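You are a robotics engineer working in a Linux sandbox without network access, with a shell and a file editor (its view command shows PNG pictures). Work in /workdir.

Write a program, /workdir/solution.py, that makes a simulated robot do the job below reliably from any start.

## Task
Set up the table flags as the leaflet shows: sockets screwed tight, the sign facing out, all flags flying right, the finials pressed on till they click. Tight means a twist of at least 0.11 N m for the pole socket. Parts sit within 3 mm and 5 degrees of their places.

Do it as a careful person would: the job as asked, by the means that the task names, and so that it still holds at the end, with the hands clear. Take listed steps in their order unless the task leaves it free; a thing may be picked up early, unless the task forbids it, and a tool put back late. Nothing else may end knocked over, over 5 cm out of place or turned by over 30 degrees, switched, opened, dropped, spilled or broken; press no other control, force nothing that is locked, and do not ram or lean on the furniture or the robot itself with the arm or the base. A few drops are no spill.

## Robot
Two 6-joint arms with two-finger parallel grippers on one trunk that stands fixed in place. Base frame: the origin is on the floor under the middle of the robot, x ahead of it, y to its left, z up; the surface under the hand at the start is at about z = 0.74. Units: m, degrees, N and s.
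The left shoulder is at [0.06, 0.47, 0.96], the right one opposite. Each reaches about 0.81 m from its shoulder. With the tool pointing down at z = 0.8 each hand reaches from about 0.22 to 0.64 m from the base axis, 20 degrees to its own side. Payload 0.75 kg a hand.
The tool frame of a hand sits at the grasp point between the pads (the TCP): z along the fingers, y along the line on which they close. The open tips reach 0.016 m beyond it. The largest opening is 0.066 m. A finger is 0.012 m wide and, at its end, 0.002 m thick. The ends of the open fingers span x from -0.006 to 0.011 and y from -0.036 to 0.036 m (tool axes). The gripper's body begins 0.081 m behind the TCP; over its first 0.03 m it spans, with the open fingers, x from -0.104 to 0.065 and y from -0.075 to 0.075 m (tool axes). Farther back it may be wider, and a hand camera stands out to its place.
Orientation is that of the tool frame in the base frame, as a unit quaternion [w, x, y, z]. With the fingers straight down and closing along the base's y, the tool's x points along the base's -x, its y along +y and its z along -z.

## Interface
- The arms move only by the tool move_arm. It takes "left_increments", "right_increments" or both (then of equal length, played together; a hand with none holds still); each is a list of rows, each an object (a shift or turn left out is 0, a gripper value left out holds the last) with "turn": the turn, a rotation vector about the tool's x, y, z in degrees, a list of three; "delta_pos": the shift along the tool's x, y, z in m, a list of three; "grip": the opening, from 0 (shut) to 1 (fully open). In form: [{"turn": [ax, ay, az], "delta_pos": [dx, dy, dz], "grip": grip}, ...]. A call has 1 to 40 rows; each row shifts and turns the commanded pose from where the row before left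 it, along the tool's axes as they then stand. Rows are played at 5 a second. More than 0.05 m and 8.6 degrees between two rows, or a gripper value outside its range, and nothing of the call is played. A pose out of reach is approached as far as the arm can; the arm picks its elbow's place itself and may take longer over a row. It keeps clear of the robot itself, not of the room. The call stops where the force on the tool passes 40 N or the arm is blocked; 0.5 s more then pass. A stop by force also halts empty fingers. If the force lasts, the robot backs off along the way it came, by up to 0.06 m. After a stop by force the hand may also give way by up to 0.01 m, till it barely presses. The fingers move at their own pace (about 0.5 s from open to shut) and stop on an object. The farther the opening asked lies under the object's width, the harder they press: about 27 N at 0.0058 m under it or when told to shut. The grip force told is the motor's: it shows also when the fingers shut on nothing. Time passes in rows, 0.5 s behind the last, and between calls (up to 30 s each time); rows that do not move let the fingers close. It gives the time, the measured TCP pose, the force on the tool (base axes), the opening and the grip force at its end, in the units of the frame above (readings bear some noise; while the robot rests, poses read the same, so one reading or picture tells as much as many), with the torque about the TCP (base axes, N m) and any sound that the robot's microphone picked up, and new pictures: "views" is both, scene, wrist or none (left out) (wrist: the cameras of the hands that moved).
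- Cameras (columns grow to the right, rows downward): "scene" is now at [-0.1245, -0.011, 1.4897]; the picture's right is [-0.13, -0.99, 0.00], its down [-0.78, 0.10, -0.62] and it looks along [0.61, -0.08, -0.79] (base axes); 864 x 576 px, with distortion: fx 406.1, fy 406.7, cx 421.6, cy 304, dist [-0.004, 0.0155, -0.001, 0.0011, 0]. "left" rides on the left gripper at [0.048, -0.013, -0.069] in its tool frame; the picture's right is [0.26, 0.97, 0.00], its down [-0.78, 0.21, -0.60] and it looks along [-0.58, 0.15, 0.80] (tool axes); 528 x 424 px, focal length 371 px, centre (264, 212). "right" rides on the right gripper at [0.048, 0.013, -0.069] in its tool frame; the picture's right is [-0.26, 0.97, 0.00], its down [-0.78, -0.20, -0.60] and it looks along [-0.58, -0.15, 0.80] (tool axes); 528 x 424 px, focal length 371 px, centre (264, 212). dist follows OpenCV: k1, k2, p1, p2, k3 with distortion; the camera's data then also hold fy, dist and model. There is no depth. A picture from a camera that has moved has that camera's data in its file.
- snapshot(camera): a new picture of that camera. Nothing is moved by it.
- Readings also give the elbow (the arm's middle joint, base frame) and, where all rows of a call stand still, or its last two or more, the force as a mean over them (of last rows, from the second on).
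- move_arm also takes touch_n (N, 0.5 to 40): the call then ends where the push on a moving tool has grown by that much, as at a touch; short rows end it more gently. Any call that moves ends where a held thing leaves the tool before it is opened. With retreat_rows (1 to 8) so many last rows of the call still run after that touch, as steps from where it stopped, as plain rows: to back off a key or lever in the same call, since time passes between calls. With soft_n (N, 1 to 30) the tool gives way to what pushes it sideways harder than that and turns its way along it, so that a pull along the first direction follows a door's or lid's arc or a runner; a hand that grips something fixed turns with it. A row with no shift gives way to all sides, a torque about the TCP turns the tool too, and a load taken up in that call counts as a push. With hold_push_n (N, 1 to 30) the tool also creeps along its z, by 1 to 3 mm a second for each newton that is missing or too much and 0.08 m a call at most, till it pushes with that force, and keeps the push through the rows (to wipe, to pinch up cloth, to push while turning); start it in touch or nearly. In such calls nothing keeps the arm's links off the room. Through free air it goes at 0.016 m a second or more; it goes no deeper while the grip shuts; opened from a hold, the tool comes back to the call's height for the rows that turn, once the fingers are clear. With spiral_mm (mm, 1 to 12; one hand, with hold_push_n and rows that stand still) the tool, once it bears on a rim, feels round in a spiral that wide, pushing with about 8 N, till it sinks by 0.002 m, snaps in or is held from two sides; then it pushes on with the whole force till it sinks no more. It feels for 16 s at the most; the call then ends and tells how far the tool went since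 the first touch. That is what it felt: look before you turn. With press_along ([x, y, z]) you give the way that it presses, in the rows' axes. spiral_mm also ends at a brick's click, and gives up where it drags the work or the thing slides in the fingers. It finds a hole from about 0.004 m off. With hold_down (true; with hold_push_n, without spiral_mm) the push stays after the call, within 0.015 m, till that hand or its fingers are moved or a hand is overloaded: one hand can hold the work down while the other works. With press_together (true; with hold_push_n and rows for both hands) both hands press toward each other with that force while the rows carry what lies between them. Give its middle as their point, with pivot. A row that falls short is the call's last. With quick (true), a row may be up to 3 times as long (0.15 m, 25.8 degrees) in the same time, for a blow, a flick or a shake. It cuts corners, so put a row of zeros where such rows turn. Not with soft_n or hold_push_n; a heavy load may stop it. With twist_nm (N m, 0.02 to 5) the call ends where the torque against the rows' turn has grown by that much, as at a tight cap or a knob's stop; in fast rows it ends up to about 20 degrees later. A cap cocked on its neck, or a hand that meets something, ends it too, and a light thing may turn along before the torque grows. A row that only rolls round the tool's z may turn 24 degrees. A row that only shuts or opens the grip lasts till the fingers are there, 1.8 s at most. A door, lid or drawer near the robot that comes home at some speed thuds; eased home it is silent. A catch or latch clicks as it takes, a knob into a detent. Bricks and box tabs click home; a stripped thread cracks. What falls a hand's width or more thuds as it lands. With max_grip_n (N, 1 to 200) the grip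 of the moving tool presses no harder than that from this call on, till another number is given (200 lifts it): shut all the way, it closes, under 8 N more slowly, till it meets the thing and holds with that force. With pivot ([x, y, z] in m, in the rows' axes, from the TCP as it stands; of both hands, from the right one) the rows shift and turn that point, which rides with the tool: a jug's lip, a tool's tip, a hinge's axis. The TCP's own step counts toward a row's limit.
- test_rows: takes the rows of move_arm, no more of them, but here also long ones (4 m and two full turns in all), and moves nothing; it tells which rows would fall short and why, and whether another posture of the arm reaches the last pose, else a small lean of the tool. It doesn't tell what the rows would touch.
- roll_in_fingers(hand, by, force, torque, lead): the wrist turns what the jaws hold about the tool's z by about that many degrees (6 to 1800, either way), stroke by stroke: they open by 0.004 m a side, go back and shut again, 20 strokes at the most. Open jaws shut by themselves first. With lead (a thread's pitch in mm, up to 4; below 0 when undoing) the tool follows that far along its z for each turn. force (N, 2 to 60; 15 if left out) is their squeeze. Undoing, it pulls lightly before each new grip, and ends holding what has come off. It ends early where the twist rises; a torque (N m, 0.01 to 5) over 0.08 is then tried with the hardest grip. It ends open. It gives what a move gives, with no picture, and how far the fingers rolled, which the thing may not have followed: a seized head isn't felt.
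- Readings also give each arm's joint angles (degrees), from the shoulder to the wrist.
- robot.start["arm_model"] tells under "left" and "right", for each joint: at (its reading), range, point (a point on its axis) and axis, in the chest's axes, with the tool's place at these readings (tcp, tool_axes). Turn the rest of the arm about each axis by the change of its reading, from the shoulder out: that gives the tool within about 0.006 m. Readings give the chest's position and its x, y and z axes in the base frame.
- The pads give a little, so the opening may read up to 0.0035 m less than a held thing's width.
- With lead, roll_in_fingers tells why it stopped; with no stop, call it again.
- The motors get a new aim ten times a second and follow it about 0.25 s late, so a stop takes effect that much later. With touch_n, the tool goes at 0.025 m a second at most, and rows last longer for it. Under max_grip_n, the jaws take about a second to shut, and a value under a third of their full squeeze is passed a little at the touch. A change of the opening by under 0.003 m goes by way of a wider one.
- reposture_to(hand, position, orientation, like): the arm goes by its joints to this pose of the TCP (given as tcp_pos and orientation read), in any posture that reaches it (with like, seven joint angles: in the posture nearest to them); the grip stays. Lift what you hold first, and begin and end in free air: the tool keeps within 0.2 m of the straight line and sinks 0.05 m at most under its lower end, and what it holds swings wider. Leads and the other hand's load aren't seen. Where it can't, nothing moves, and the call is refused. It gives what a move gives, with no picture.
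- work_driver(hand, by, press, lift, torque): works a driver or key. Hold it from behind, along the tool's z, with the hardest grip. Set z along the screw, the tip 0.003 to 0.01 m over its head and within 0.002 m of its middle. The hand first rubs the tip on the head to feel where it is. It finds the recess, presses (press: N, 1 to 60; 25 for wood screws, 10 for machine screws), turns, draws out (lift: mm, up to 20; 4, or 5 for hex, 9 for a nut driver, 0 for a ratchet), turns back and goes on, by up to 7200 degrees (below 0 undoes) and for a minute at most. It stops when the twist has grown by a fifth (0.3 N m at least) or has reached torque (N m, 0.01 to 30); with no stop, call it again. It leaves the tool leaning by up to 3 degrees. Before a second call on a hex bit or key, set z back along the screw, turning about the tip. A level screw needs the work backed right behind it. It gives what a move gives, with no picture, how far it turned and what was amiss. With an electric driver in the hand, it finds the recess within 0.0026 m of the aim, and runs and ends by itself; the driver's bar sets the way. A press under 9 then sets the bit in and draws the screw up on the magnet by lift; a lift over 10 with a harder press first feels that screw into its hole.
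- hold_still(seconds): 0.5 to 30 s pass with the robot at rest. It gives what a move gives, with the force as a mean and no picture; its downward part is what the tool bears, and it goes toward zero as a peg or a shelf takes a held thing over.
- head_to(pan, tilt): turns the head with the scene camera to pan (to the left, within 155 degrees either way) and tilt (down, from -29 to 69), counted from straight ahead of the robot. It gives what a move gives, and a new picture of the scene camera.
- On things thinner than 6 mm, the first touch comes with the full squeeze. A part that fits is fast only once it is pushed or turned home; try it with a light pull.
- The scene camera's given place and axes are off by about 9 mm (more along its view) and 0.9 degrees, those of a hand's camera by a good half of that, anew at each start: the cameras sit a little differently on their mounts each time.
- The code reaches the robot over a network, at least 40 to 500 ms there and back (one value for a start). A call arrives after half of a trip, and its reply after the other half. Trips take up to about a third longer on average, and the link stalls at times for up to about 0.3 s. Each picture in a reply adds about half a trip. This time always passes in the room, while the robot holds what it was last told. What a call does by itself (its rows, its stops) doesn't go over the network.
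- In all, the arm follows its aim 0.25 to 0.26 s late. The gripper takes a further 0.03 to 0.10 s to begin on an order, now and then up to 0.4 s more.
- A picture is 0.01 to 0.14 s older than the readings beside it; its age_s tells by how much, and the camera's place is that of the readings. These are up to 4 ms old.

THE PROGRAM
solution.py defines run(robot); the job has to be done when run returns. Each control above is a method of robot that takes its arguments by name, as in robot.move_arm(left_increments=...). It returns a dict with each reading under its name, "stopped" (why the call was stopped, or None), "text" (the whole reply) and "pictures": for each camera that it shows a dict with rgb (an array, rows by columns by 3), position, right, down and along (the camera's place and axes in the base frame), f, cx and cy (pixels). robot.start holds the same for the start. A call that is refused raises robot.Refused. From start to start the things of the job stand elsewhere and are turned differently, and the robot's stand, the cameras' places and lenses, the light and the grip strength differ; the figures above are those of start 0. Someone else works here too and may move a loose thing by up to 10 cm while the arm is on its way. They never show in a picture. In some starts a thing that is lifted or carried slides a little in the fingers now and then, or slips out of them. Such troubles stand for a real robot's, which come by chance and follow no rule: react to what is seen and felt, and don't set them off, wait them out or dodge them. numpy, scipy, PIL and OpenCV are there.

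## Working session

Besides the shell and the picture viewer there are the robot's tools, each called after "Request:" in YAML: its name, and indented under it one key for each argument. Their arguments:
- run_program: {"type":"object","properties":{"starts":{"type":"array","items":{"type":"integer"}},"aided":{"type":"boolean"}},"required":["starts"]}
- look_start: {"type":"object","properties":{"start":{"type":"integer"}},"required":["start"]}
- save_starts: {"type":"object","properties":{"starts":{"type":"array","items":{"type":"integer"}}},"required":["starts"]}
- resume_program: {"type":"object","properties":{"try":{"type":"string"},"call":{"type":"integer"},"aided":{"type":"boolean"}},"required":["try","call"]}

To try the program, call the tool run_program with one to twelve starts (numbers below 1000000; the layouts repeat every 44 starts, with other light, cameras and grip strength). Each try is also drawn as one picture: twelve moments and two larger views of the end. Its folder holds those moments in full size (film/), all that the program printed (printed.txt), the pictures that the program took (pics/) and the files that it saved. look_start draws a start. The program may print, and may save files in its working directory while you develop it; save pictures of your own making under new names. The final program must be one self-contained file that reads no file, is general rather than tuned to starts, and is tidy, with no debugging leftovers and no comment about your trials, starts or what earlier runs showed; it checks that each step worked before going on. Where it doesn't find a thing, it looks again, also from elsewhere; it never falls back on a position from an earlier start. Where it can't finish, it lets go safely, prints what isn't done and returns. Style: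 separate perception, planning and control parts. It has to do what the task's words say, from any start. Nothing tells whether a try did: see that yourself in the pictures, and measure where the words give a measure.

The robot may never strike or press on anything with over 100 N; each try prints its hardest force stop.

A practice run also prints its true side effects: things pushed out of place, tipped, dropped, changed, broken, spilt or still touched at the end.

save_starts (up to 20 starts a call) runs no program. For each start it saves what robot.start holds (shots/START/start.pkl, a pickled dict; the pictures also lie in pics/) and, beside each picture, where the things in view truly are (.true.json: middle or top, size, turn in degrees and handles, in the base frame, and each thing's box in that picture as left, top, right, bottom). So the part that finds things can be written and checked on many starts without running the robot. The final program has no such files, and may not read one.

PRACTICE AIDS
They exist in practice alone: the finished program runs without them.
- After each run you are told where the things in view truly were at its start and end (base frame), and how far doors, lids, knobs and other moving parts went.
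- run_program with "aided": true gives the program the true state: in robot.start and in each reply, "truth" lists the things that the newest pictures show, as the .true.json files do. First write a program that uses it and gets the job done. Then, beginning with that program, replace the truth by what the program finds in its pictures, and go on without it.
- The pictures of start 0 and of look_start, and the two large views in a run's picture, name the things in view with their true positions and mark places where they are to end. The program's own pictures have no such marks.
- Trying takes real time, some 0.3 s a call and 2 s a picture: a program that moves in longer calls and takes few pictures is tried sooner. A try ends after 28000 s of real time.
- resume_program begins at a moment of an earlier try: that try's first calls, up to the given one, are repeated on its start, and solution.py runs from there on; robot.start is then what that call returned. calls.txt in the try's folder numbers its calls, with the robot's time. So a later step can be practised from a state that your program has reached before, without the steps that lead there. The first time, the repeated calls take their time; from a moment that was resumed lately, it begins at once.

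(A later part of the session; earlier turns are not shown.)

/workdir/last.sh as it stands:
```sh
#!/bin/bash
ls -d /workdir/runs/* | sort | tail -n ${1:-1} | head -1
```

```bash
cd /workdir; cat $(./last.sh)/dev.txt | cut -c1-170
```

```text
l look 1 c387 sup 0.85/453 inn [-0.5 -0.   0.4] 0.2
choose sign 1.2512407878009155 right 7
r look 2 c391 sup 0.99/52 inn [-0.1  1.4  1.1] 0.7
    find sign 0.90/175 moved [-0.2 -0.9 -0.6] c [-85.4 -80.9 765.4] tilt 0.7 T [-85 -80 766] -90 0
r look 3 c393 sup 0.98/30 inn [-0.  -0.1  0.2] 0.0
    find sign 0.82/204 moved [ 0.   0.8 -0.4] c [-85.4 -80.  764.9] tilt 0.8 T [-85 -80 766] -90 0
r look 4 c401 sup 1.00/29 inn [-0.1 -0.1 -0.3] 0.0 held 0.93/105 pad [  0.2 -18.8  22.3] c [-83.9 -77.4 800.5] tilt 2.7 T [-83 -77 802] -90 1
r look 5 c403 sup 0.87/204 inn [ 2.5 -0.5 -1.1] 0.5 held 0.99/106 pad [  0.  -18.9  22. ] c [ 32.1   1.3 815.3] tilt 0.3 T [ 33   5 814] -89 2
    miss [ -2.   -1.3 -16.3] 0.3
r look 6 c409 sup 0.82/171 inn [ 0.  -0.7 -0.3] 0.3 held 0.99/105 pad [  0.1 -18.7  22.1] c [ 32.2   1.1 798. ] tilt 0.3 T [ 33   5 798] -89 1
    miss [-2.2 -1.1  1. ] 0.3
r look 7 c415 sup 0.86/175 inn [0.6 0.1 0.4] 0.1 held 0.99/104 pad [  0.  -18.8  22.2] c [ 31.1   0.7 800.8] tilt 0.5 T [ 32   4 801] -89 1
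    miss [-1.2 -0.8 -1.8] 0.5
      sink 0.0 [3.6 2.4 7.6] [-7.2 -4.2  1.5]
      sink 2.0 [ 0.7 -1.8  4.3] [-14.7 -10.3   1.3]
      sink 0.0 [-0.6 -0.2  1.1] [-1.1 -2.3  1.2]
      sink 0 [-0.1  1.1  1. ] [3.8 2.3 2.2]
      sink 2.0 [0.4 1.2 0.2] [10.4  7.6  6.9]
      sink 4.0 [0.2 1.1 0.2] [4.4 5.3 7.5]
depth -0.00022763516484258783
r look 8 c425 sup 0.85/162 inn [-0.1  0.2 -0. ] 0.2 held 1.00/104 pad [ -0.  -18.8  22.3] c [ 29.9   1.1 795.2] tilt 0.7 T [ 30   5 795] -90 1
r look 9 c428 sup 0.67/423 inn [-0.2 -0.2  0.1] 0.1
    find sign 0.85/169 moved [-0.3 -0.4 -0.6] c [ 29.4   0.9 794.6] tilt 1.3 T [ 29   4 791] -89 3
CHECKPOINT sign call 429
choose pole 0.40126726032245225 left 0
l look 10 c432 sup 0.00/0 inn [-0.2 -0.9  0.2] 0.1
    find pole 0.44/291 moved [ 3.  -1.9  0.5] c [102.7 228.4 839.5] tilt 0.3 T [100 230 839] -90 0
l look 11 c434 sup 0.00/0 inn [-0.1 -0.3  0.1] 0.0
    find pole 0.45/297 moved [-0.2  0.4  1.1] c [102.4 228.8 840.6] tilt 0.3 T [100 230 839] -90 0
l look 12 c441 sup 0.00/0 inn [-0.6 -0.  -0.2] 0.1 held 0.68/167 pad [ 1.6  0.9 50.8] c [101.1 228.2 877.8] tilt 0.6 T [100 230 876] -90 0
l look 13 c443 sup 0.55/7 inn [-1.7 -1.2 -0.6] 0.3 held 0.83/171 pad [ 2.   1.1 50.8] c [ 72.1 124.9 911.3] tilt 0.4 T [ 72 127 909] -110 0
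    find socket 0.99/8 moved [-0.5  2.9  0.3] c [ 73.5 127.8 792.3] tilt 0.1 T [ 71 129 792] 51 0
    holder step None
    settled 2 [0.2 0.5 5. ]
l look 14 c447 sup 0.95/12 inn [ 0.  -0.   0.1] 0.0 held 0.81/172 pad [ 2.2  1.3 50.4] c [ 73.9 125.2 908.3] tilt 0.1 T [ 73 127 906] -110 0
    find socket 0.95/12 moved [-0.3  2.6  0.5] c [ 73.7 127.6 792.5] tilt 0.1 T [ 71 129 792] 51 0
    holder step (array([-0.4,  2.5,  0.6]), array([ 0.1,  0. , -0. ]))
r look 15 c448 sup 0.69/243 inn [-0.9 -1.7 -0.5] 0.5
    find socket 0.88/70 moved [ 0.2 -0.   0.2] c [ 74.1 125.  792.2] tilt 0.4 T [ 71 129 792] 51 0
    find pole 0.53/138 moved [ 2.3 -0.2 -0.5] c [ 75.3 122.9 907.4] tilt 0.8 T [ 74 127 906] -110 0
    watcher step (array([-2.3, -0.6,  0.9]), array([-0. ,  0.4,  0. ])) sd [0.3 0.6 0.5]
    settled 3 [0.2 0.5 2.6]
r look 16 c452 sup 0.68/241 inn [-0.3 -0.   0. ] 0.1
    find socket 0.84/70 moved [0.3 0.2 0.2] c [ 74.2 125.3 792.2] tilt 0.4 T [ 71 129 792] 51 0
    find pole 0.59/144 moved [ 0.4  0.5 -0.1] c [ 74.  126.5 905.8] tilt 0.4 T [ 72 129 905] -110 0
    watcher step (array([-0.3, -0.1, -0. ]), array([ 0. ,  0.1, -0. ])) sd [0.3 0.7 0.5]
    settled 1 [0.1 0.4 2.5]
r look 17 c454 sup 0.69/241 inn [-0. -0.  0.] 0.0
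    find socket 0.83/70 moved [0.3 0.2 0.1] c [ 74.1 125.2 792.1] tilt 0.4 T [ 71 129 792] 51 0
    find pole 0.60/137 moved [ 0.5 -0.1  0.6] c [ 71.8 126.1 906.1] tilt 1.8 T [ 72 129 905] -110 0
    watcher step (array([-0.5, -0. , -0.3]), array([ 0. ,  0.6, -0. ])) sd [0.3 0.8 0.5]
    settled 2 [0.2 0.4 5.8]
r look 18 c457 sup 0.68/241 inn [-0.1 -0.   0.2] 0.0
    find socket 0.84/73 moved [0.4 0.3 0.2] c [ 74.2 125.3 792.2] tilt 0.4 T [ 71 129 792] 51 0
    find pole 0.57/139 moved [ 0.1  0.1 -0.1] c [ 74.  126.2 909. ] tilt 0.3 T [ 72 129 908] -110 1
    watcher step (array([ 0., -0.,  0.]), array([ 0. , -0.2,  0. ])) sd [0.3 0.8 0.5]
      sink 0.0 [ 0.8 -0.   3.7] [-9.2  9.2  2. ]
      sink 0.0 [1.1 0.4 1. ] [-7.9  9.1  1.9]
      sink 0.0 [ 0.4 -0.5 -0.6] [ 1.  -2.   2.8]
      sink 0.0 [ 0.6 -0.3 -0.8] [ 1.  -1.5  4.1]
      sink 2.0 [-1.8  0.5 -9.8] [-4.   5.9  2.5]
      sink 0.0 [  0.1   0.3 -25.8] [-4.7  5.   5.3]
      sink 0 [  0.4   0.1 -25.8] [-3.8  2.1  6.3]
      sink 2.0 [  0.7   0.1 -26.1] [ 3.5 -5.6  8. ]
      sink 4.0 [ -0.5  -0.  -26. ] [-3.9  4.9 11.2]
    depth 26.0
r look 19 c468 sup 0.69/242 inn [0.1 0.  0.8] 0.1
    find pole 0.40/171 moved [ 1.9 -0.2 -0.3] c [ 75.8 128.1 878. ] tilt 2.8 T [ 71 130 876] -112 0
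r look 20 c471 sup 0.70/242 inn [0.1 0.3 0.1] 0.1
    find pole 0.53/213 moved [ 1.5  0.2 -0.1] c [ 70.9 129.1 878.3] tilt 1.3 T [ 71 129 876] -112 0
CHECKPOINT pole125 call 472
choose pole 0.45419758209621297 left 0
l look 21 c476 sup 0.00/0 inn [ 0.2 -0.6  0.3] 0.1
    find pole 0.43/290 moved [ 3.4 -0.9  1.1] c [102.7 291.3 840.1] tilt 0.4 T [100 292 839] -90 0
l look 22 c478 sup 0.00/0 inn [0.5 0.4 1. ] 0.4
    find pole 0.46/290 moved [-0.3 -0.1  0.9] c [102.3 291.1 841.1] tilt 0.5 T [100 292 839] -90 0
l look 23 c485 sup 0.00/0 inn [-0.8 -0.3 -0.2] 0.1 held 0.46/157 pad [ 0.5  0.4 52. ] c [103.9 289.9 885.8] tilt 1.5 T [102 291 884] -90 1
l look 24 c489 sup 0.00/0 inn [0.3 0.2 0.5] 0.1 held 0.85/163 pad [ 0.7  0.8 52.1] c [ 72.7   1.1 913.8] tilt 1.4 T [ 72   2 912] -170 1
    find socket 0.00/0 moved [0. 0. 0.] c [ 74.   0. 792.] tilt 0.0 T [ 73   4 792] -76 0
    holder step None
    settled 6 [1.4 1.8 4.3]
l look 25 c497 sup 0.52/9 inn [-0.4 -0.2 -0.2] 0.0 held 0.79/162 pad [ 0.9  1.2 52.1] c [ 75.3   0.8 907.8] tilt 1.1 T [ 76   2 906] -168 1
    find socket 0.99/7 moved [1.3 3.  0.1] c [ 75.2   2.9 792.1] tilt 0.1 T [ 73   4 792] -76 0
    holder step None
r look 26 c498 sup 0.68/384 inn [-1.8 -0.2 -0.7] 0.2
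    find socket 0.77/89 moved [-0.1  0.   0.3] c [ 73.8   0.  792.3] tilt 0.3 T [ 73   4 792] -76 0
    find pole 0.60/141 moved [ 1.9 -1.5 -1. ] c [ 76.   -0.4 907.1] tilt 0.8 T [ 76   1 906] -168 1
    watcher step (array([-1.9,  1.4,  1. ]), array([0.1, 0.2, 0. ])) sd [0.5 1.2 0.5]
    settled 5 [-0.3 -0.3  5. ]
r look 27 c504 sup 0.67/383 inn [-0.4 -0.2  0.2] 0.0
    find socket 0.68/89 moved [-0.2 -0.1 -0. ] c [ 73.7  -0.1 792. ] tilt 0.1 T [ 73   4 792] -76 0
    find pole 0.60/138 moved [-0.  -1.  -0.9] c [ 71.2  -0.8 907. ] tilt 1.4 T [ 72   2 906] -167 1
    watcher step (array([-0.1,  0.6,  0.7]), array([ 0.2,  0.6, -0. ])) sd [0.4 0.9 0.5]
    settled 6 [ 0.2 -1.7  7.3]
r look 28 c511 sup 0.67/385 inn [-0.4 -0.1  0.3] 0.1
    find socket 0.71/89 moved [-0.1  0.1  0.2] c [ 73.8   0.1 792.2] tilt 0.2 T [ 73   4 792] -76 0
    find pole 0.62/134 moved [ 0.7 -1.   0.8] c [ 72.7  -1.3 911.3] tilt 1.4 T [ 73   2 910] -167 1
    watcher step (array([-0.7,  0.5, -0.5]), array([ 0.1,  0.3, -0. ])) sd [0.4 0.8 0.4]
    settled 6 [ 1.3 -0.4  4.5]
r look 29 c518 sup 0.68/384 inn [0.  0.  0.3] 0.0
    find socket 0.73/89 moved [-0.1  0.1  0.2] c [ 73.8   0.1 792.2] tilt 0.2 T [ 73   4 792] -76 0
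    find pole 0.64/137 moved [-0.3 -0.1  0. ] c [ 73.1  -0.1 907.7] tilt 1.0 T [ 73   3 906] -167 1
    watcher step (array([0.2, 0. , 0. ]), array([0. , 0.1, 0. ])) sd [0.3 0.8 0.4]
      sink 0.0 [-0.5 -0.3  0.3] [-3.7  4.6  3.3]
      sink 0 [ 0.9  1.5 -4.9] [-5.3  6.8  2.5]
      sink 0 [ 0.4  1.7 -8.9] [-5.9  6.6  2.6]
      sink 0 [  1.    2.4 -26.3] [-1.1  1.3  5.5]
      sink 0 [  1.2   1.6 -26.5] [-3.4  4.7  7.4]
      sink 2.0 [  1.1   1.1 -26.6] [-5.6  6.8  9.6]
      sink 4.0 [  0.9   1.  -26.6] [-7.2  9.1 10.8]
    depth 26.6
r look 30 c527 sup 0.66/373 inn [0.  0.1 0.6] 0.1
    find pole 0.58/174 moved [ 1.3 -0.   5.8] c [ 76.3   3.6 883.3] tilt 1.7 T [ 75   4 876] -166 1
r look 31 c530 sup 0.68/384 inn [-0.  -0.   0.1] 0.0
    find pole 0.52/216 moved [ 2.6 -0.3 -0.8] c [ 74.8   4.  876.8] tilt 0.5 T [ 73   4 876] -166 0
CHECKPOINT pole0 call 531
CHECKPOINT poles call 533
[[ 0.1 -0.8 -0.9  0.5  0.3 -0.4]
 [ 0.6  0.9  0.1  0.6  0.4 -0.3]] [[-0.9 -2.5  2.1  0.3 -1.4 -0.1]
 [-0.2 -1.1  3.1  0.4 -1.3  0. ]]
```

```bash
cd /workdir && ls && wc -l dev/*.py && cat build.sh last.sh
```

```text
__pycache__
base.py
build.sh
dev
eng.py
fing.py
fing2.py
fing3.py
geo1.py
geo2.py
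geo3.py
kin.py
last.sh
lib.py
mont.py
off.py
pics
runs
shots
solution.py
start0
t.py
tools_list.py
v
   63 dev/devtools.py
   98 dev/p0_geometry.py
  136 dev/p1_kit.py
  236 dev/p2_perception.py
  235 dev/p3_planning.py
   72 dev/p3z_grasps.py
  230 dev/p4_control.py
  107 dev/p5_skills.py
   69 dev/x1.py
   26 dev/x2.py
   17 dev/x3.py
   51 dev/x4.py
   25 dev/x5.py
   16 dev/x6.py
  100 dev/xbase.py
 1481 total
#!/bin/bash
# build.sh [devtail...]: joins the parts into solution.py
cd /workdir; cat $(LC_ALL=C ls dev/p[0-8]*.py) > lib.py
if [ -n "$1" ]; then cat lib.py dev/devtools.py "$@" > solution.py; else cp lib.py solution.py; fi
python3 -c "import ast;ast.parse(open('solution.py').read())"
#!/bin/bash
ls -d /workdir/runs/* | sort | tail -n ${1:-1} | head -1
```

```bash
cd /workdir && cat dev/p0_geometry.py dev/p1_kit.py
```

```text
"""Sets up the table flags: sockets, sign, poles, flags and finials, in the leaflet's order.

Parts of the file: geometry, the kit's shapes, perception, planning, control, the job.
Poses are 4 x 4 matrices in the board's frame: its origin is on the floor under the middle
of the board, x runs away from the robot, y to the left and z up. Lengths are in metres.
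"""
from dataclasses import dataclass, replace
from functools import cached_property
from itertools import product, takewhile

import cv2
import numpy as np
from scipy.linalg import block_diag
from scipy.spatial import ConvexHull
from scipy.spatial.distance import cdist
from scipy.spatial.transform import Rotation

# ======================================================================================
# Geometry
# ======================================================================================

MM = 0.001
DEG = np.pi / 180
UP = np.array([0.0, 0.0, 1.0])


def unit(v):
    return np.asarray(v, float) / (np.linalg.norm(v) + 1e-12)


def pose(position=(0, 0, 0), rotation=None):
    result = np.eye(4)
    result[:3, 3] = position
    if rotation is not None:
        result[:3, :3] = rotation
    return result


def turn(vector):
    return cv2.Rodrigues(np.array(vector, float))[0]


def turn_y(angle):
    c, s = np.cos(angle), np.sin(angle)
    return np.array([[c, 0, s], [0, 1, 0], [-s, 0, c]])


def turn_z(angle):
    c, s = np.cos(angle), np.sin(angle)
    return np.array([[c, -s, 0], [s, c, 0], [0, 0, 1]])


def turn_between(a, b):
    """The shortest rotation that takes direction a to direction b."""
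    axis = np.cross(a, b)
    return turn(unit(axis) * np.arctan2(np.linalg.norm(axis), np.dot(a, b)))


def angle_between(a, b):
    return np.arccos(np.clip(unit(a) @ unit(b), -1, 1))


def inverse(t):
    return pose(-t[:3, :3].T @ t[:3, 3], t[:3, :3].T)


def carry(t, points):
    return np.asarray(points) @ t[:3, :3].T + t[:3, 3]


def shifted(t, offset):
    return pose(t[:3, 3] + offset, t[:3, :3])


def from_twist(twist):
    return pose(twist[:3], turn(twist[3:]))


def to_twist(t):
    return np.r_[t[:3, 3], Rotation.from_matrix(t[:3, :3]).as_rotvec()]


def adjoint(t):
    """Maps a small twist given in the frame t to the frame that t is given in."""
    result = np.zeros((6, 6))
    result[:3, :3] = result[3:, 3:] = t[:3, :3]
    result[:3, 3:] = np.cross(t[:3, 3], t[:3, :3], axis=0)
    return result


def spread(shift, angle):
    """Covariance of a twist from its standard deviations in mm and degrees."""
    return np.diag(np.r_[np.ones(3) * shift * MM, np.ones(3) * angle * DEG] ** 2)


def seen_from(t, covariance):
    """The covariance of a twist in the frame t, for the frame that t is given in."""
    return adjoint(t) @ covariance @ adjoint(t).T


# ======================================================================================
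# The shapes of the kit and of the hand
# ======================================================================================

class Solid:
    """A convex piece, and how it stands out against what is round it in a picture."""

    def __init__(self, points, tone='any', origin=None):
        self.points, self.tone, self.origin = np.asarray(points, float), tone, origin

    @cached_property
    def planes(self):
        if self.origin:
            return self.origin[0].planes @ inverse(self.origin[1])
        return np.unique(ConvexHull(self.points, qhull_options='QJ').equations.round(4), axis=0)

    def at(self, where):
        return Solid(carry(where, self.points), self.tone, (self, where))


def block(xs, ys, zs, tone='any', bevel=0.0):
    """A box between the given bounds, all in mm."""
    corners = np.array(list(product(xs, ys, zs)), float)
    if bevel:
        inward = np.sign(corners.mean(0) - corners) * bevel
        corners = np.concatenate([corners + inward * (1 - axis) for axis in np.eye(3)])
    return Solid(corners * MM, tone)


def lathe(profile, tone='any', x=0.0, y=0.0):
    """An upright round piece from its (radius, height) pairs, all in mm."""
    around = np.arange(32) * np.pi / 16
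    rings = [np.c_[x + r * np.cos(around), y + r * np.sin(around), np.full(32, z)] for r, z in profile]
    return Solid(np.concatenate(rings) * MM, tone)


TABLE_Z, BOARD_Z, PLINTH_Z = 0.740, 0.749, 0.771
BOARD_HALF = np.array([0.16, 0.41])
STUDS = [np.array([0.074, y, PLINTH_Z]) for y in (0.125, 0.0, -0.125)]
STUD_HEIGHT = 0.010
SLOT = np.array([0.030, 0.0, PLINTH_Z])
SLOT_HEIGHT = 0.007
CUPS = [np.array([0.100, y, BOARD_Z]) for y in (0.230, 0.292, 0.354)]
CUP_HEIGHT = 0.030
SIGN_HOLDER = np.array([-0.085, -0.080, BOARD_Z])
FLAG_PEGS = [np.array([x, -0.265, BOARD_Z]) for x in (-0.050, 0.025, 0.100)]

BOARD = [block((-160, 160), (-410, 410), (749, 749), 'board')]
PLINTH = [block((17.5, 102.5), (-160, 160), (749, 771), 'dark', bevel=2)]
SLOT_RIM = [block((24.8, 35.2), (-64, 64), (771, 778), 'brass')]
STUD = [lathe([(2.9, 0), (2.9, 9), (1.9, 10)], 'bright')]
WOODWORK = ([lathe([(9.4, 749), (9.4, 779)], 'wood', 100, y) for y in (230, 292, 354)]
            + [lathe([(3.4, 749), (3.4, 753.4)], 'wood', -85.5, y) for y in (230, 292, 354)])

SHAPES = {
    'socket': [lathe([(13.4, 0), (13.9, 0.5), (13.9, 10.1), (11.7, 11.8)], 'brass'),
               lathe([(9.2, 5), (9.2, 41.3), (8.5, 42)], 'brass')],
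    'finial': [lathe([(7.1, 0), (7.1, 11.4), (5, 14)], 'brass'),
               lathe([(8.3 * np.cos(a), 20.4 + 8.3 * np.sin(a)) for a in np.linspace(-1.5, 1.5, 15)], 'brass')],
    'pole': [lathe([(6, 74), (7, 75), (7, 89), (6, 90)], 'brass'),
             lathe([(3.5, 0), (4, 0.5), (4, 179.5), (3.5, 180)])],
    'flag': [lathe([(7.1, 0), (7.1, 70)]), block((-0.4, 0.4), (-112, -5), (0, 70))],
    'sign': [block((-2, 2), (-60, 60), (0, 34))],
}
HEIGHT = {'socket': 0.042, 'finial': 0.0287, 'pole': 0.180, 'flag': 0.070, 'sign': 0.034}

FULL_OPENING = 0.066
FINGER = np.array([[9.4, 0, 14.9], [-0.6, 0, 14.9], [9.4, 1.77, 14.9], [-0.6, 1.77, 14.9], [22.8, 4.87, -35],
                   [-18.4, 4.87, -35], [19.3, 23.7, -35], [-8, 18, -35]]) * MM
KNUCKLE = block((-24, 28), (5, 30), (-62, -33)).points


def fingers(opening, piece=FINGER):
    """Both fingers in the tool's frame."""
    return [Solid((piece + [0, opening / 2, 0]) * [1, side, 1], 'dark') for side in (1, -1)]


def beads(*rows):
    """Spheres that stand in for a shape in clearance checks; a row is (xs, ys, zs, radius) in mm."""
    return np.array([[*centre, row[3]] for row in rows for centre in product(*row[:3])], float) * MM


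def carry_beads(where, spheres):
    return np.c_[carry(where, spheres[:, :3]), spheres[:, 3]]


BEADS = {
    'socket': beads(([-6, 6], [-6, 6], [6], 6.5), ([0], [0], [14, 21, 28, 34], 10)),
    'finial': beads(([0], [0], [6, 13, 20.4], 8.5)),
    'pole': beads(([0], [0], range(4, 180, 7), 4.5), ([0], [0], [78, 86], 7.5)),
    'flag': beads(([0], [0], range(7, 64, 8), 7.5), ([0], range(-109, -10, 12), range(3, 70, 16), 3)),
    'sign': beads(([0], range(-57, 58, 9), [3, 17, 31], 3)),
}
FINGER_BEADS = beads(([2, 7], [1], [12], 3), ([-2, 4, 10], [3.5], [2], 4), ([-6, 3, 12], [7], [-12], 6),
                     ([-9, 2, 13], [12], [-28], 9), ([-10, 14], [17], [-48], 14))
BODY_BEADS = beads(([0], range(-60, 61, 20), [-78], 21), ([-3], [0], [-110, -140, -170, -200], 32),
                   ([-50], [0], [-120], 20), ([-83], [0], [-118], 29), ([55], [-13, 13], [-77], 14),
                   ([35], [0], [-85], 12))
# Table, board, plinth, slot, sign holder, the leaflet (two steps), the things beside the board, the wall shelf.
FURNITURE = np.array([[(-200, -1200, 0), (800, 1200, 740)], [(-160, -410, 0), (160, 410, 749)],
                      [(17.5, -160, 0), (102.5, 160, 771)], [(25, -64, 0), (35, 64, 778)],
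                      [(-93, -122, 0), (-77, -38, 758)], [(170, -330, 0), (800, 330, 870)],
                      [(200, -330, 0), (800, 330, 1010)], [(150, -1200, 0), (800, -450, 1100)],
                      [(230, -1200, 1250), (800, 1200, 2000)]]) * MM
FIXED_BEADS = beads(([100], [230, 292, 354], [757, 770], 11), ([74], [-125, 0, 125], [777], 4),
                    ([-85.5], [230, 292, 354], [750], 4))


@dataclass(eq=False)
class Part:
    """A part of the kit. Its pose has the origin at its foot and z along its axis."""
    kind: str
    pose: np.ndarray
    colour: str = ''
    fitted: bool = False

    @property
    def foot(self):
        return self.pose[:3, 3]

    @property
    def axis(self):
        return self.pose[:3, 2]

    @property
    def top(self):
        return self.foot + HEIGHT[self.kind] * self.axis

    @property
    def upright(self):
        return self.axis[2] > 0.9

    def solids(self):
        return [solid.at(self.pose) for solid in SHAPES[self.kind]]
```

```bash
cd /workdir && cat dev/p2_perception.py
```

```text
# ======================================================================================
# Perception
# ======================================================================================

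EDGE_BIAS = 0.3


def yellowness(colour):
    return (colour[..., 0] + colour[..., 1] - 2 * colour[..., 2]) / (colour.sum(-1) + 30)


def lightness(colour):
    return np.log(colour.sum(-1) + 30)


TONES = {
    'brass': lambda colour: 2 * yellowness(colour),
    'wood': lambda colour: 4 * yellowness(colour),
    'board': lambda colour: -6 * yellowness(colour),
    'bright': lightness,
    'dark': lambda colour: -lightness(colour),
}


def contrast(tone, inside, outside):
    """From 0 to 1: how much two colours look like a piece of this tone and its surround."""
    if tone == 'any':
        return np.clip(np.linalg.norm(inside - outside, axis=-1) / 35, 0, 1)
    return np.clip((TONES[tone](inside) - TONES[tone](outside)) / 0.35, 0, 1)


class View:
    """One picture. Its covers are the solids, in the camera's frame, that may hide things."""

    def __init__(self, picture):
        self.rgb = np.asarray(picture['rgb'])
        self.focal = np.array([picture['f'], picture.get('fy', picture['f'])])
        self.centre = np.array([picture['cx'], picture['cy']]) - 0.5
        if np.any(picture.get('dist', 0)):
            lens = np.array([[self.focal[0], 0, self.centre[0]], [0, self.focal[1], self.centre[1]], [0, 0, 1]])
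            self.rgb = cv2.undistort(self.rgb, lens, np.asarray(picture['dist'], float))
        self.smooth = cv2.GaussianBlur(self.rgb.astype(np.float32), (0, 0), 0.7)
        self.size = np.array(self.rgb.shape[1::-1])
        u, _, v = np.linalg.svd(np.c_[picture['right'], picture['down'], picture['along']])
        self.told = pose(picture['position'], u @ v)
        self.pose = self.told
        self.covers = []

    def pixels(self, points):
        return points[..., :2] / points[..., 2:] * self.focal + self.centre

    def colours(self, pixels):
        pixels = pixels.astype(np.float32)
        return cv2.remap(self.smooth, pixels[..., 0], pixels[..., 1], cv2.INTER_LINEAR,
                         borderMode=cv2.BORDER_REPLICATE)

    def on_level(self, pixels, z):
        """Where the rays through the pixels meet the level plane at height z."""
        flat = (np.asarray(pixels) - self.centre) / self.focal
        rays = np.concatenate([flat, np.ones(flat.shape[:-1] + (1,))], -1) @ self.pose[:3, :3].T
        return self.pose[:3, 3] + rays * ((z - self.pose[2, 3]) / np.minimum(rays[..., 2:], -1e-6))

    def hull(self, points, near=0.012):
        """The corners of a convex piece's silhouette, in the camera's frame."""
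        front = points[:, 2] > near
        if not front.any():
            return points[:0]
        if not front.all():
            a, b = points[front][:, None], points[~front][None]
            cut = a + (b - a) * (a[..., 2:] - near) / (a[..., 2:] - b[..., 2:])
            points = np.concatenate([points[front], cut.reshape(-1, 3)])
        return points[cv2.convexHull(self.pixels(points).astype(np.float32), returnPoints=False)[:, 0]]

    def hidden(self, points, margin=0.0008):
        result = np.zeros(len(points), bool)
        for cover in self.covers:
            slope = points @ cover.planes[:, :3].T
            crossing = (margin - cover.planes[:, 3]) / np.where(slope == 0, 1e-12, slope)
            enter = np.where(slope < 0, crossing, 0).max(1, initial=0)
            result |= enter < np.where(slope >= 0, crossing, 1).min(1, initial=1)
        return result

    def outline(self, solids, to_camera, step=3.0):
        """Visible points along the solids' joint silhouette: (tone, points, outward normals) for each."""
        hulls = [self.hull(carry(to_camera, solid.points)) for solid in solids]
        rims = []
        for corners in hulls:
            pixels = self.pixels(corners)
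            sides = np.roll(pixels, -1, 0) - pixels
            lengths = np.linalg.norm(sides, axis=1) + 1e-9
            rims.append((pixels, np.c_[sides[:, 1], -sides[:, 0]] / lengths[:, None], lengths))
        result = []
        for k, (corners, (_, normals, lengths)) in enumerate(zip(hulls, rims)):
            if len(corners) < 3:
                continue
            ends = np.r_[0, np.cumsum(lengths)]
            along = np.arange(step / 2, ends[-1], step)
            side = np.searchsorted(ends, along) - 1
            a, b = corners[side], np.roll(corners, -1, 0)[side]
            share = ((along - ends[side]) / lengths[side])[:, None]
            points = a + (b - a) * share * a[:, 2:] / (share * a[:, 2:] + (1 - share) * b[:, 2:])
            pixels = self.pixels(points)
            keep = ((pixels > 4) & (pixels < self.size - 5)).all(1) & (points[:, 2] > 0.02)
            points, pixels, normals = points[keep], pixels[keep], normals[side[keep]]
            keep = ~self.hidden(points)
            for j, (others, outward, _) in enumerate(rims):
                if j != k and len(others) >= 3:
                    keep &= ((pixels + normals) @ outward.T - (others * outward).sum(1)).max(1) > 0
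            if keep.any():
                result.append((solids[k].tone, points[keep], normals[keep]))
        return result

    def find_edges(self, tone, pixels, normals, reach):
        """For each outline point, the offset along its normal to the likeliest edge, and its weight."""
        steps = np.arange(-reach - 2, reach + 2.01, 0.5)
        line = pixels[:, None] + steps[:, None] * normals[:, None]
        aside = np.c_[-normals[:, 1], normals[:, 0]][:, None]
        colour = sum(self.colours(line + k * aside) for k in (-1, 0, 1)) / 3
        slope = np.linalg.norm(colour[:, 5:-3] - colour[:, 3:-5], axis=-1)
        peak = np.zeros(slope.shape, bool)
        peak[:, 1:-1] = (slope[:, 1:-1] >= slope[:, :-2]) & (slope[:, 1:-1] > slope[:, 2:])
        weight = peak * contrast(tone, colour[:, :-8], colour[:, 8:]) * slope / (slope + 6)
        steps = steps[4:-4]
        best = np.clip((weight * np.exp(-0.8 * (steps / reach) ** 2)).argmax(1), 1, len(steps) - 2)
        row = np.arange(len(pixels))
        before, at, after = (slope[row, best + k] for k in (-1, 0, 1))
        fine = np.clip(0.5 * (before - after) / (before - 2 * at + after - 1e-9), -1, 1)
        return steps[best] + 0.5 * fine, weight[row, best]

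    def motion(self, points):
        """Pixel shift of each point for a twist in the camera's frame: n x 2 x 6."""
        rows = np.zeros((len(points), 2, 3))
        rows[:, 0, 0], rows[:, 1, 1] = self.focal
        rows[:, :, 2] = -self.focal * points[:, :2] / points[:, 2:]
        rows /= points[:, 2, None, None]
        return np.concatenate([rows, np.cross(points[:, None], rows)], -1)


@dataclass
class Fit:
    """A fitted pose, its covariance in its own frame, and the share of the outline that edges bear out."""
    pose: np.ndarray
    covariance: np.ndarray
    support: float = 0.0
    points: int = 0
    score: float = -np.inf

    @property
    def good(self):
        return self.support > 0.35 and self.points >= 12


@dataclass
class Sight:
    """Groups of solids seen in a view; to_camera takes the frame of the sought pose to the camera's."""
    view: View
    groups: list
    to_camera: np.ndarray

    def outlines(self, where, step=3.0):
        return [piece for solids in self.groups for piece in self.view.outline(solids, self.to_camera @ where, step)]


def emphasis(count):
    """Long outlines must not outvote short ones, since their errors are not independent."""
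    return min(1.0, np.sqrt(50 / count))


def likely_poses(sight, guess, covariance, count):
    """Coarse search: shifts the outline over the picture as far as the covariance allows."""
    view, pieces = sight.view, sight.outlines(guess, step=6.0)
    if not pieces:
        return [guess]
    root = np.linalg.cholesky(covariance)
    points = np.concatenate([piece[1] for piece in pieces])
    normals = np.concatenate([piece[2] for piece in pieces])
    shift = view.motion(points) @ adjoint(sight.to_camera @ guess) @ root
    across = np.einsum('ni,nij->nj', normals, shift)
    power, modes = np.linalg.eigh(across.T @ across / len(points))
    size = np.sqrt(np.maximum(power, 1e-9))
    axes = [np.linspace(-3, 3, 2 * min(int(s * 1.2), most) + 1) if s > 0.85 else [0.0]
            for s, most in zip(size[::-1], (16, 14, 3, 1))]
    trials = np.array(list(product(*axes))) @ modes[:, ::-1][:, :4].T
    trials = trials[np.linalg.norm(trials, axis=1) < 3.6]
    score, first = -0.3 * (trials ** 2).sum(1), 0
    for tone, part, outward in pieces:
        pick = np.unique(np.linspace(0, len(part) - 1, 40).astype(int))
        moved = view.pixels(part[pick]) + np.einsum('nij,kj->kni', shift[first + pick], trials)
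        edge = contrast(tone, view.colours(moved - 2.5 * outward[pick]), view.colours(moved + 2.5 * outward[pick]))
        score += edge.mean(1) * len(part) * emphasis(2 * len(part))
        first += len(part)
    found = []
    for _ in range(count):
        best = trials[score.argmax()]
        found.append(guess @ from_twist(root @ best))
        score[(((trials - best) @ modes * size) ** 2).sum(1) < 25] = -np.inf
        if not np.isfinite(score).any():
            break
    return found


def refine(sights, start, guess, covariance, reaches=(7, 5, 3.5, 2.5, 2.5)):
    """Pulls the outlines onto the pictures' edges. A seventh unknown is how far blur swells an outline."""
    prior, where = block_diag(np.linalg.inv(covariance), 1 / EDGE_BIAS ** 2), start
    for reach in reaches:
        rows, offsets, weights, shares = [], [], [], []
        for sight in sights:
            to_camera = adjoint(sight.to_camera @ where)
            for tone, points, normals in sight.outlines(where):
                offset, weight = sight.view.find_edges(tone, sight.view.pixels(points), normals, reach)
                motion = np.einsum('ni,nij->nj', normals, sight.view.motion(points)) @ to_camera
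                rows.append(np.c_[motion, np.ones(len(points))])
                offsets.append(offset)
                weights.append(weight)
                shares.append(np.full(len(points), emphasis(len(points))))
        if not rows:
            return Fit(guess, covariance)
        rows, offsets, weights, shares = map(np.concatenate, (rows, offsets, weights, shares))
        away, step = np.r_[to_twist(inverse(guess) @ where), 0], np.zeros(7)
        for _ in range(4):
            left = offsets - rows @ step
            trust = weights * shares / (1 + (left / (0.3 * reach)) ** 2) ** 2 / (0.35 * reach) ** 2
            information = rows.T @ (rows * trust[:, None]) + prior
            step = np.linalg.solve(information, rows.T @ (trust * offsets) - prior @ away)
        where = where @ from_twist(step[:6])
    agree = np.minimum(weights / 0.35, 1) * np.exp(-0.5 * (offsets - rows @ step) ** 2)
    score = agree @ shares - 0.5 * (away + step) @ prior @ (away + step)
    return Fit(where, np.linalg.inv(information)[:6, :6], agree @ shares / shares.sum(), len(agree), score)


def fit_pose(sights, guess, covariance, tries=3):
    """The pose near the guess at which the solids best explain the pictures."""
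    starts = likely_poses(sights[0], guess, covariance, tries)
    return max((refine(sights, start, guess, covariance) for start in starts), key=lambda fit: fit.score)
```

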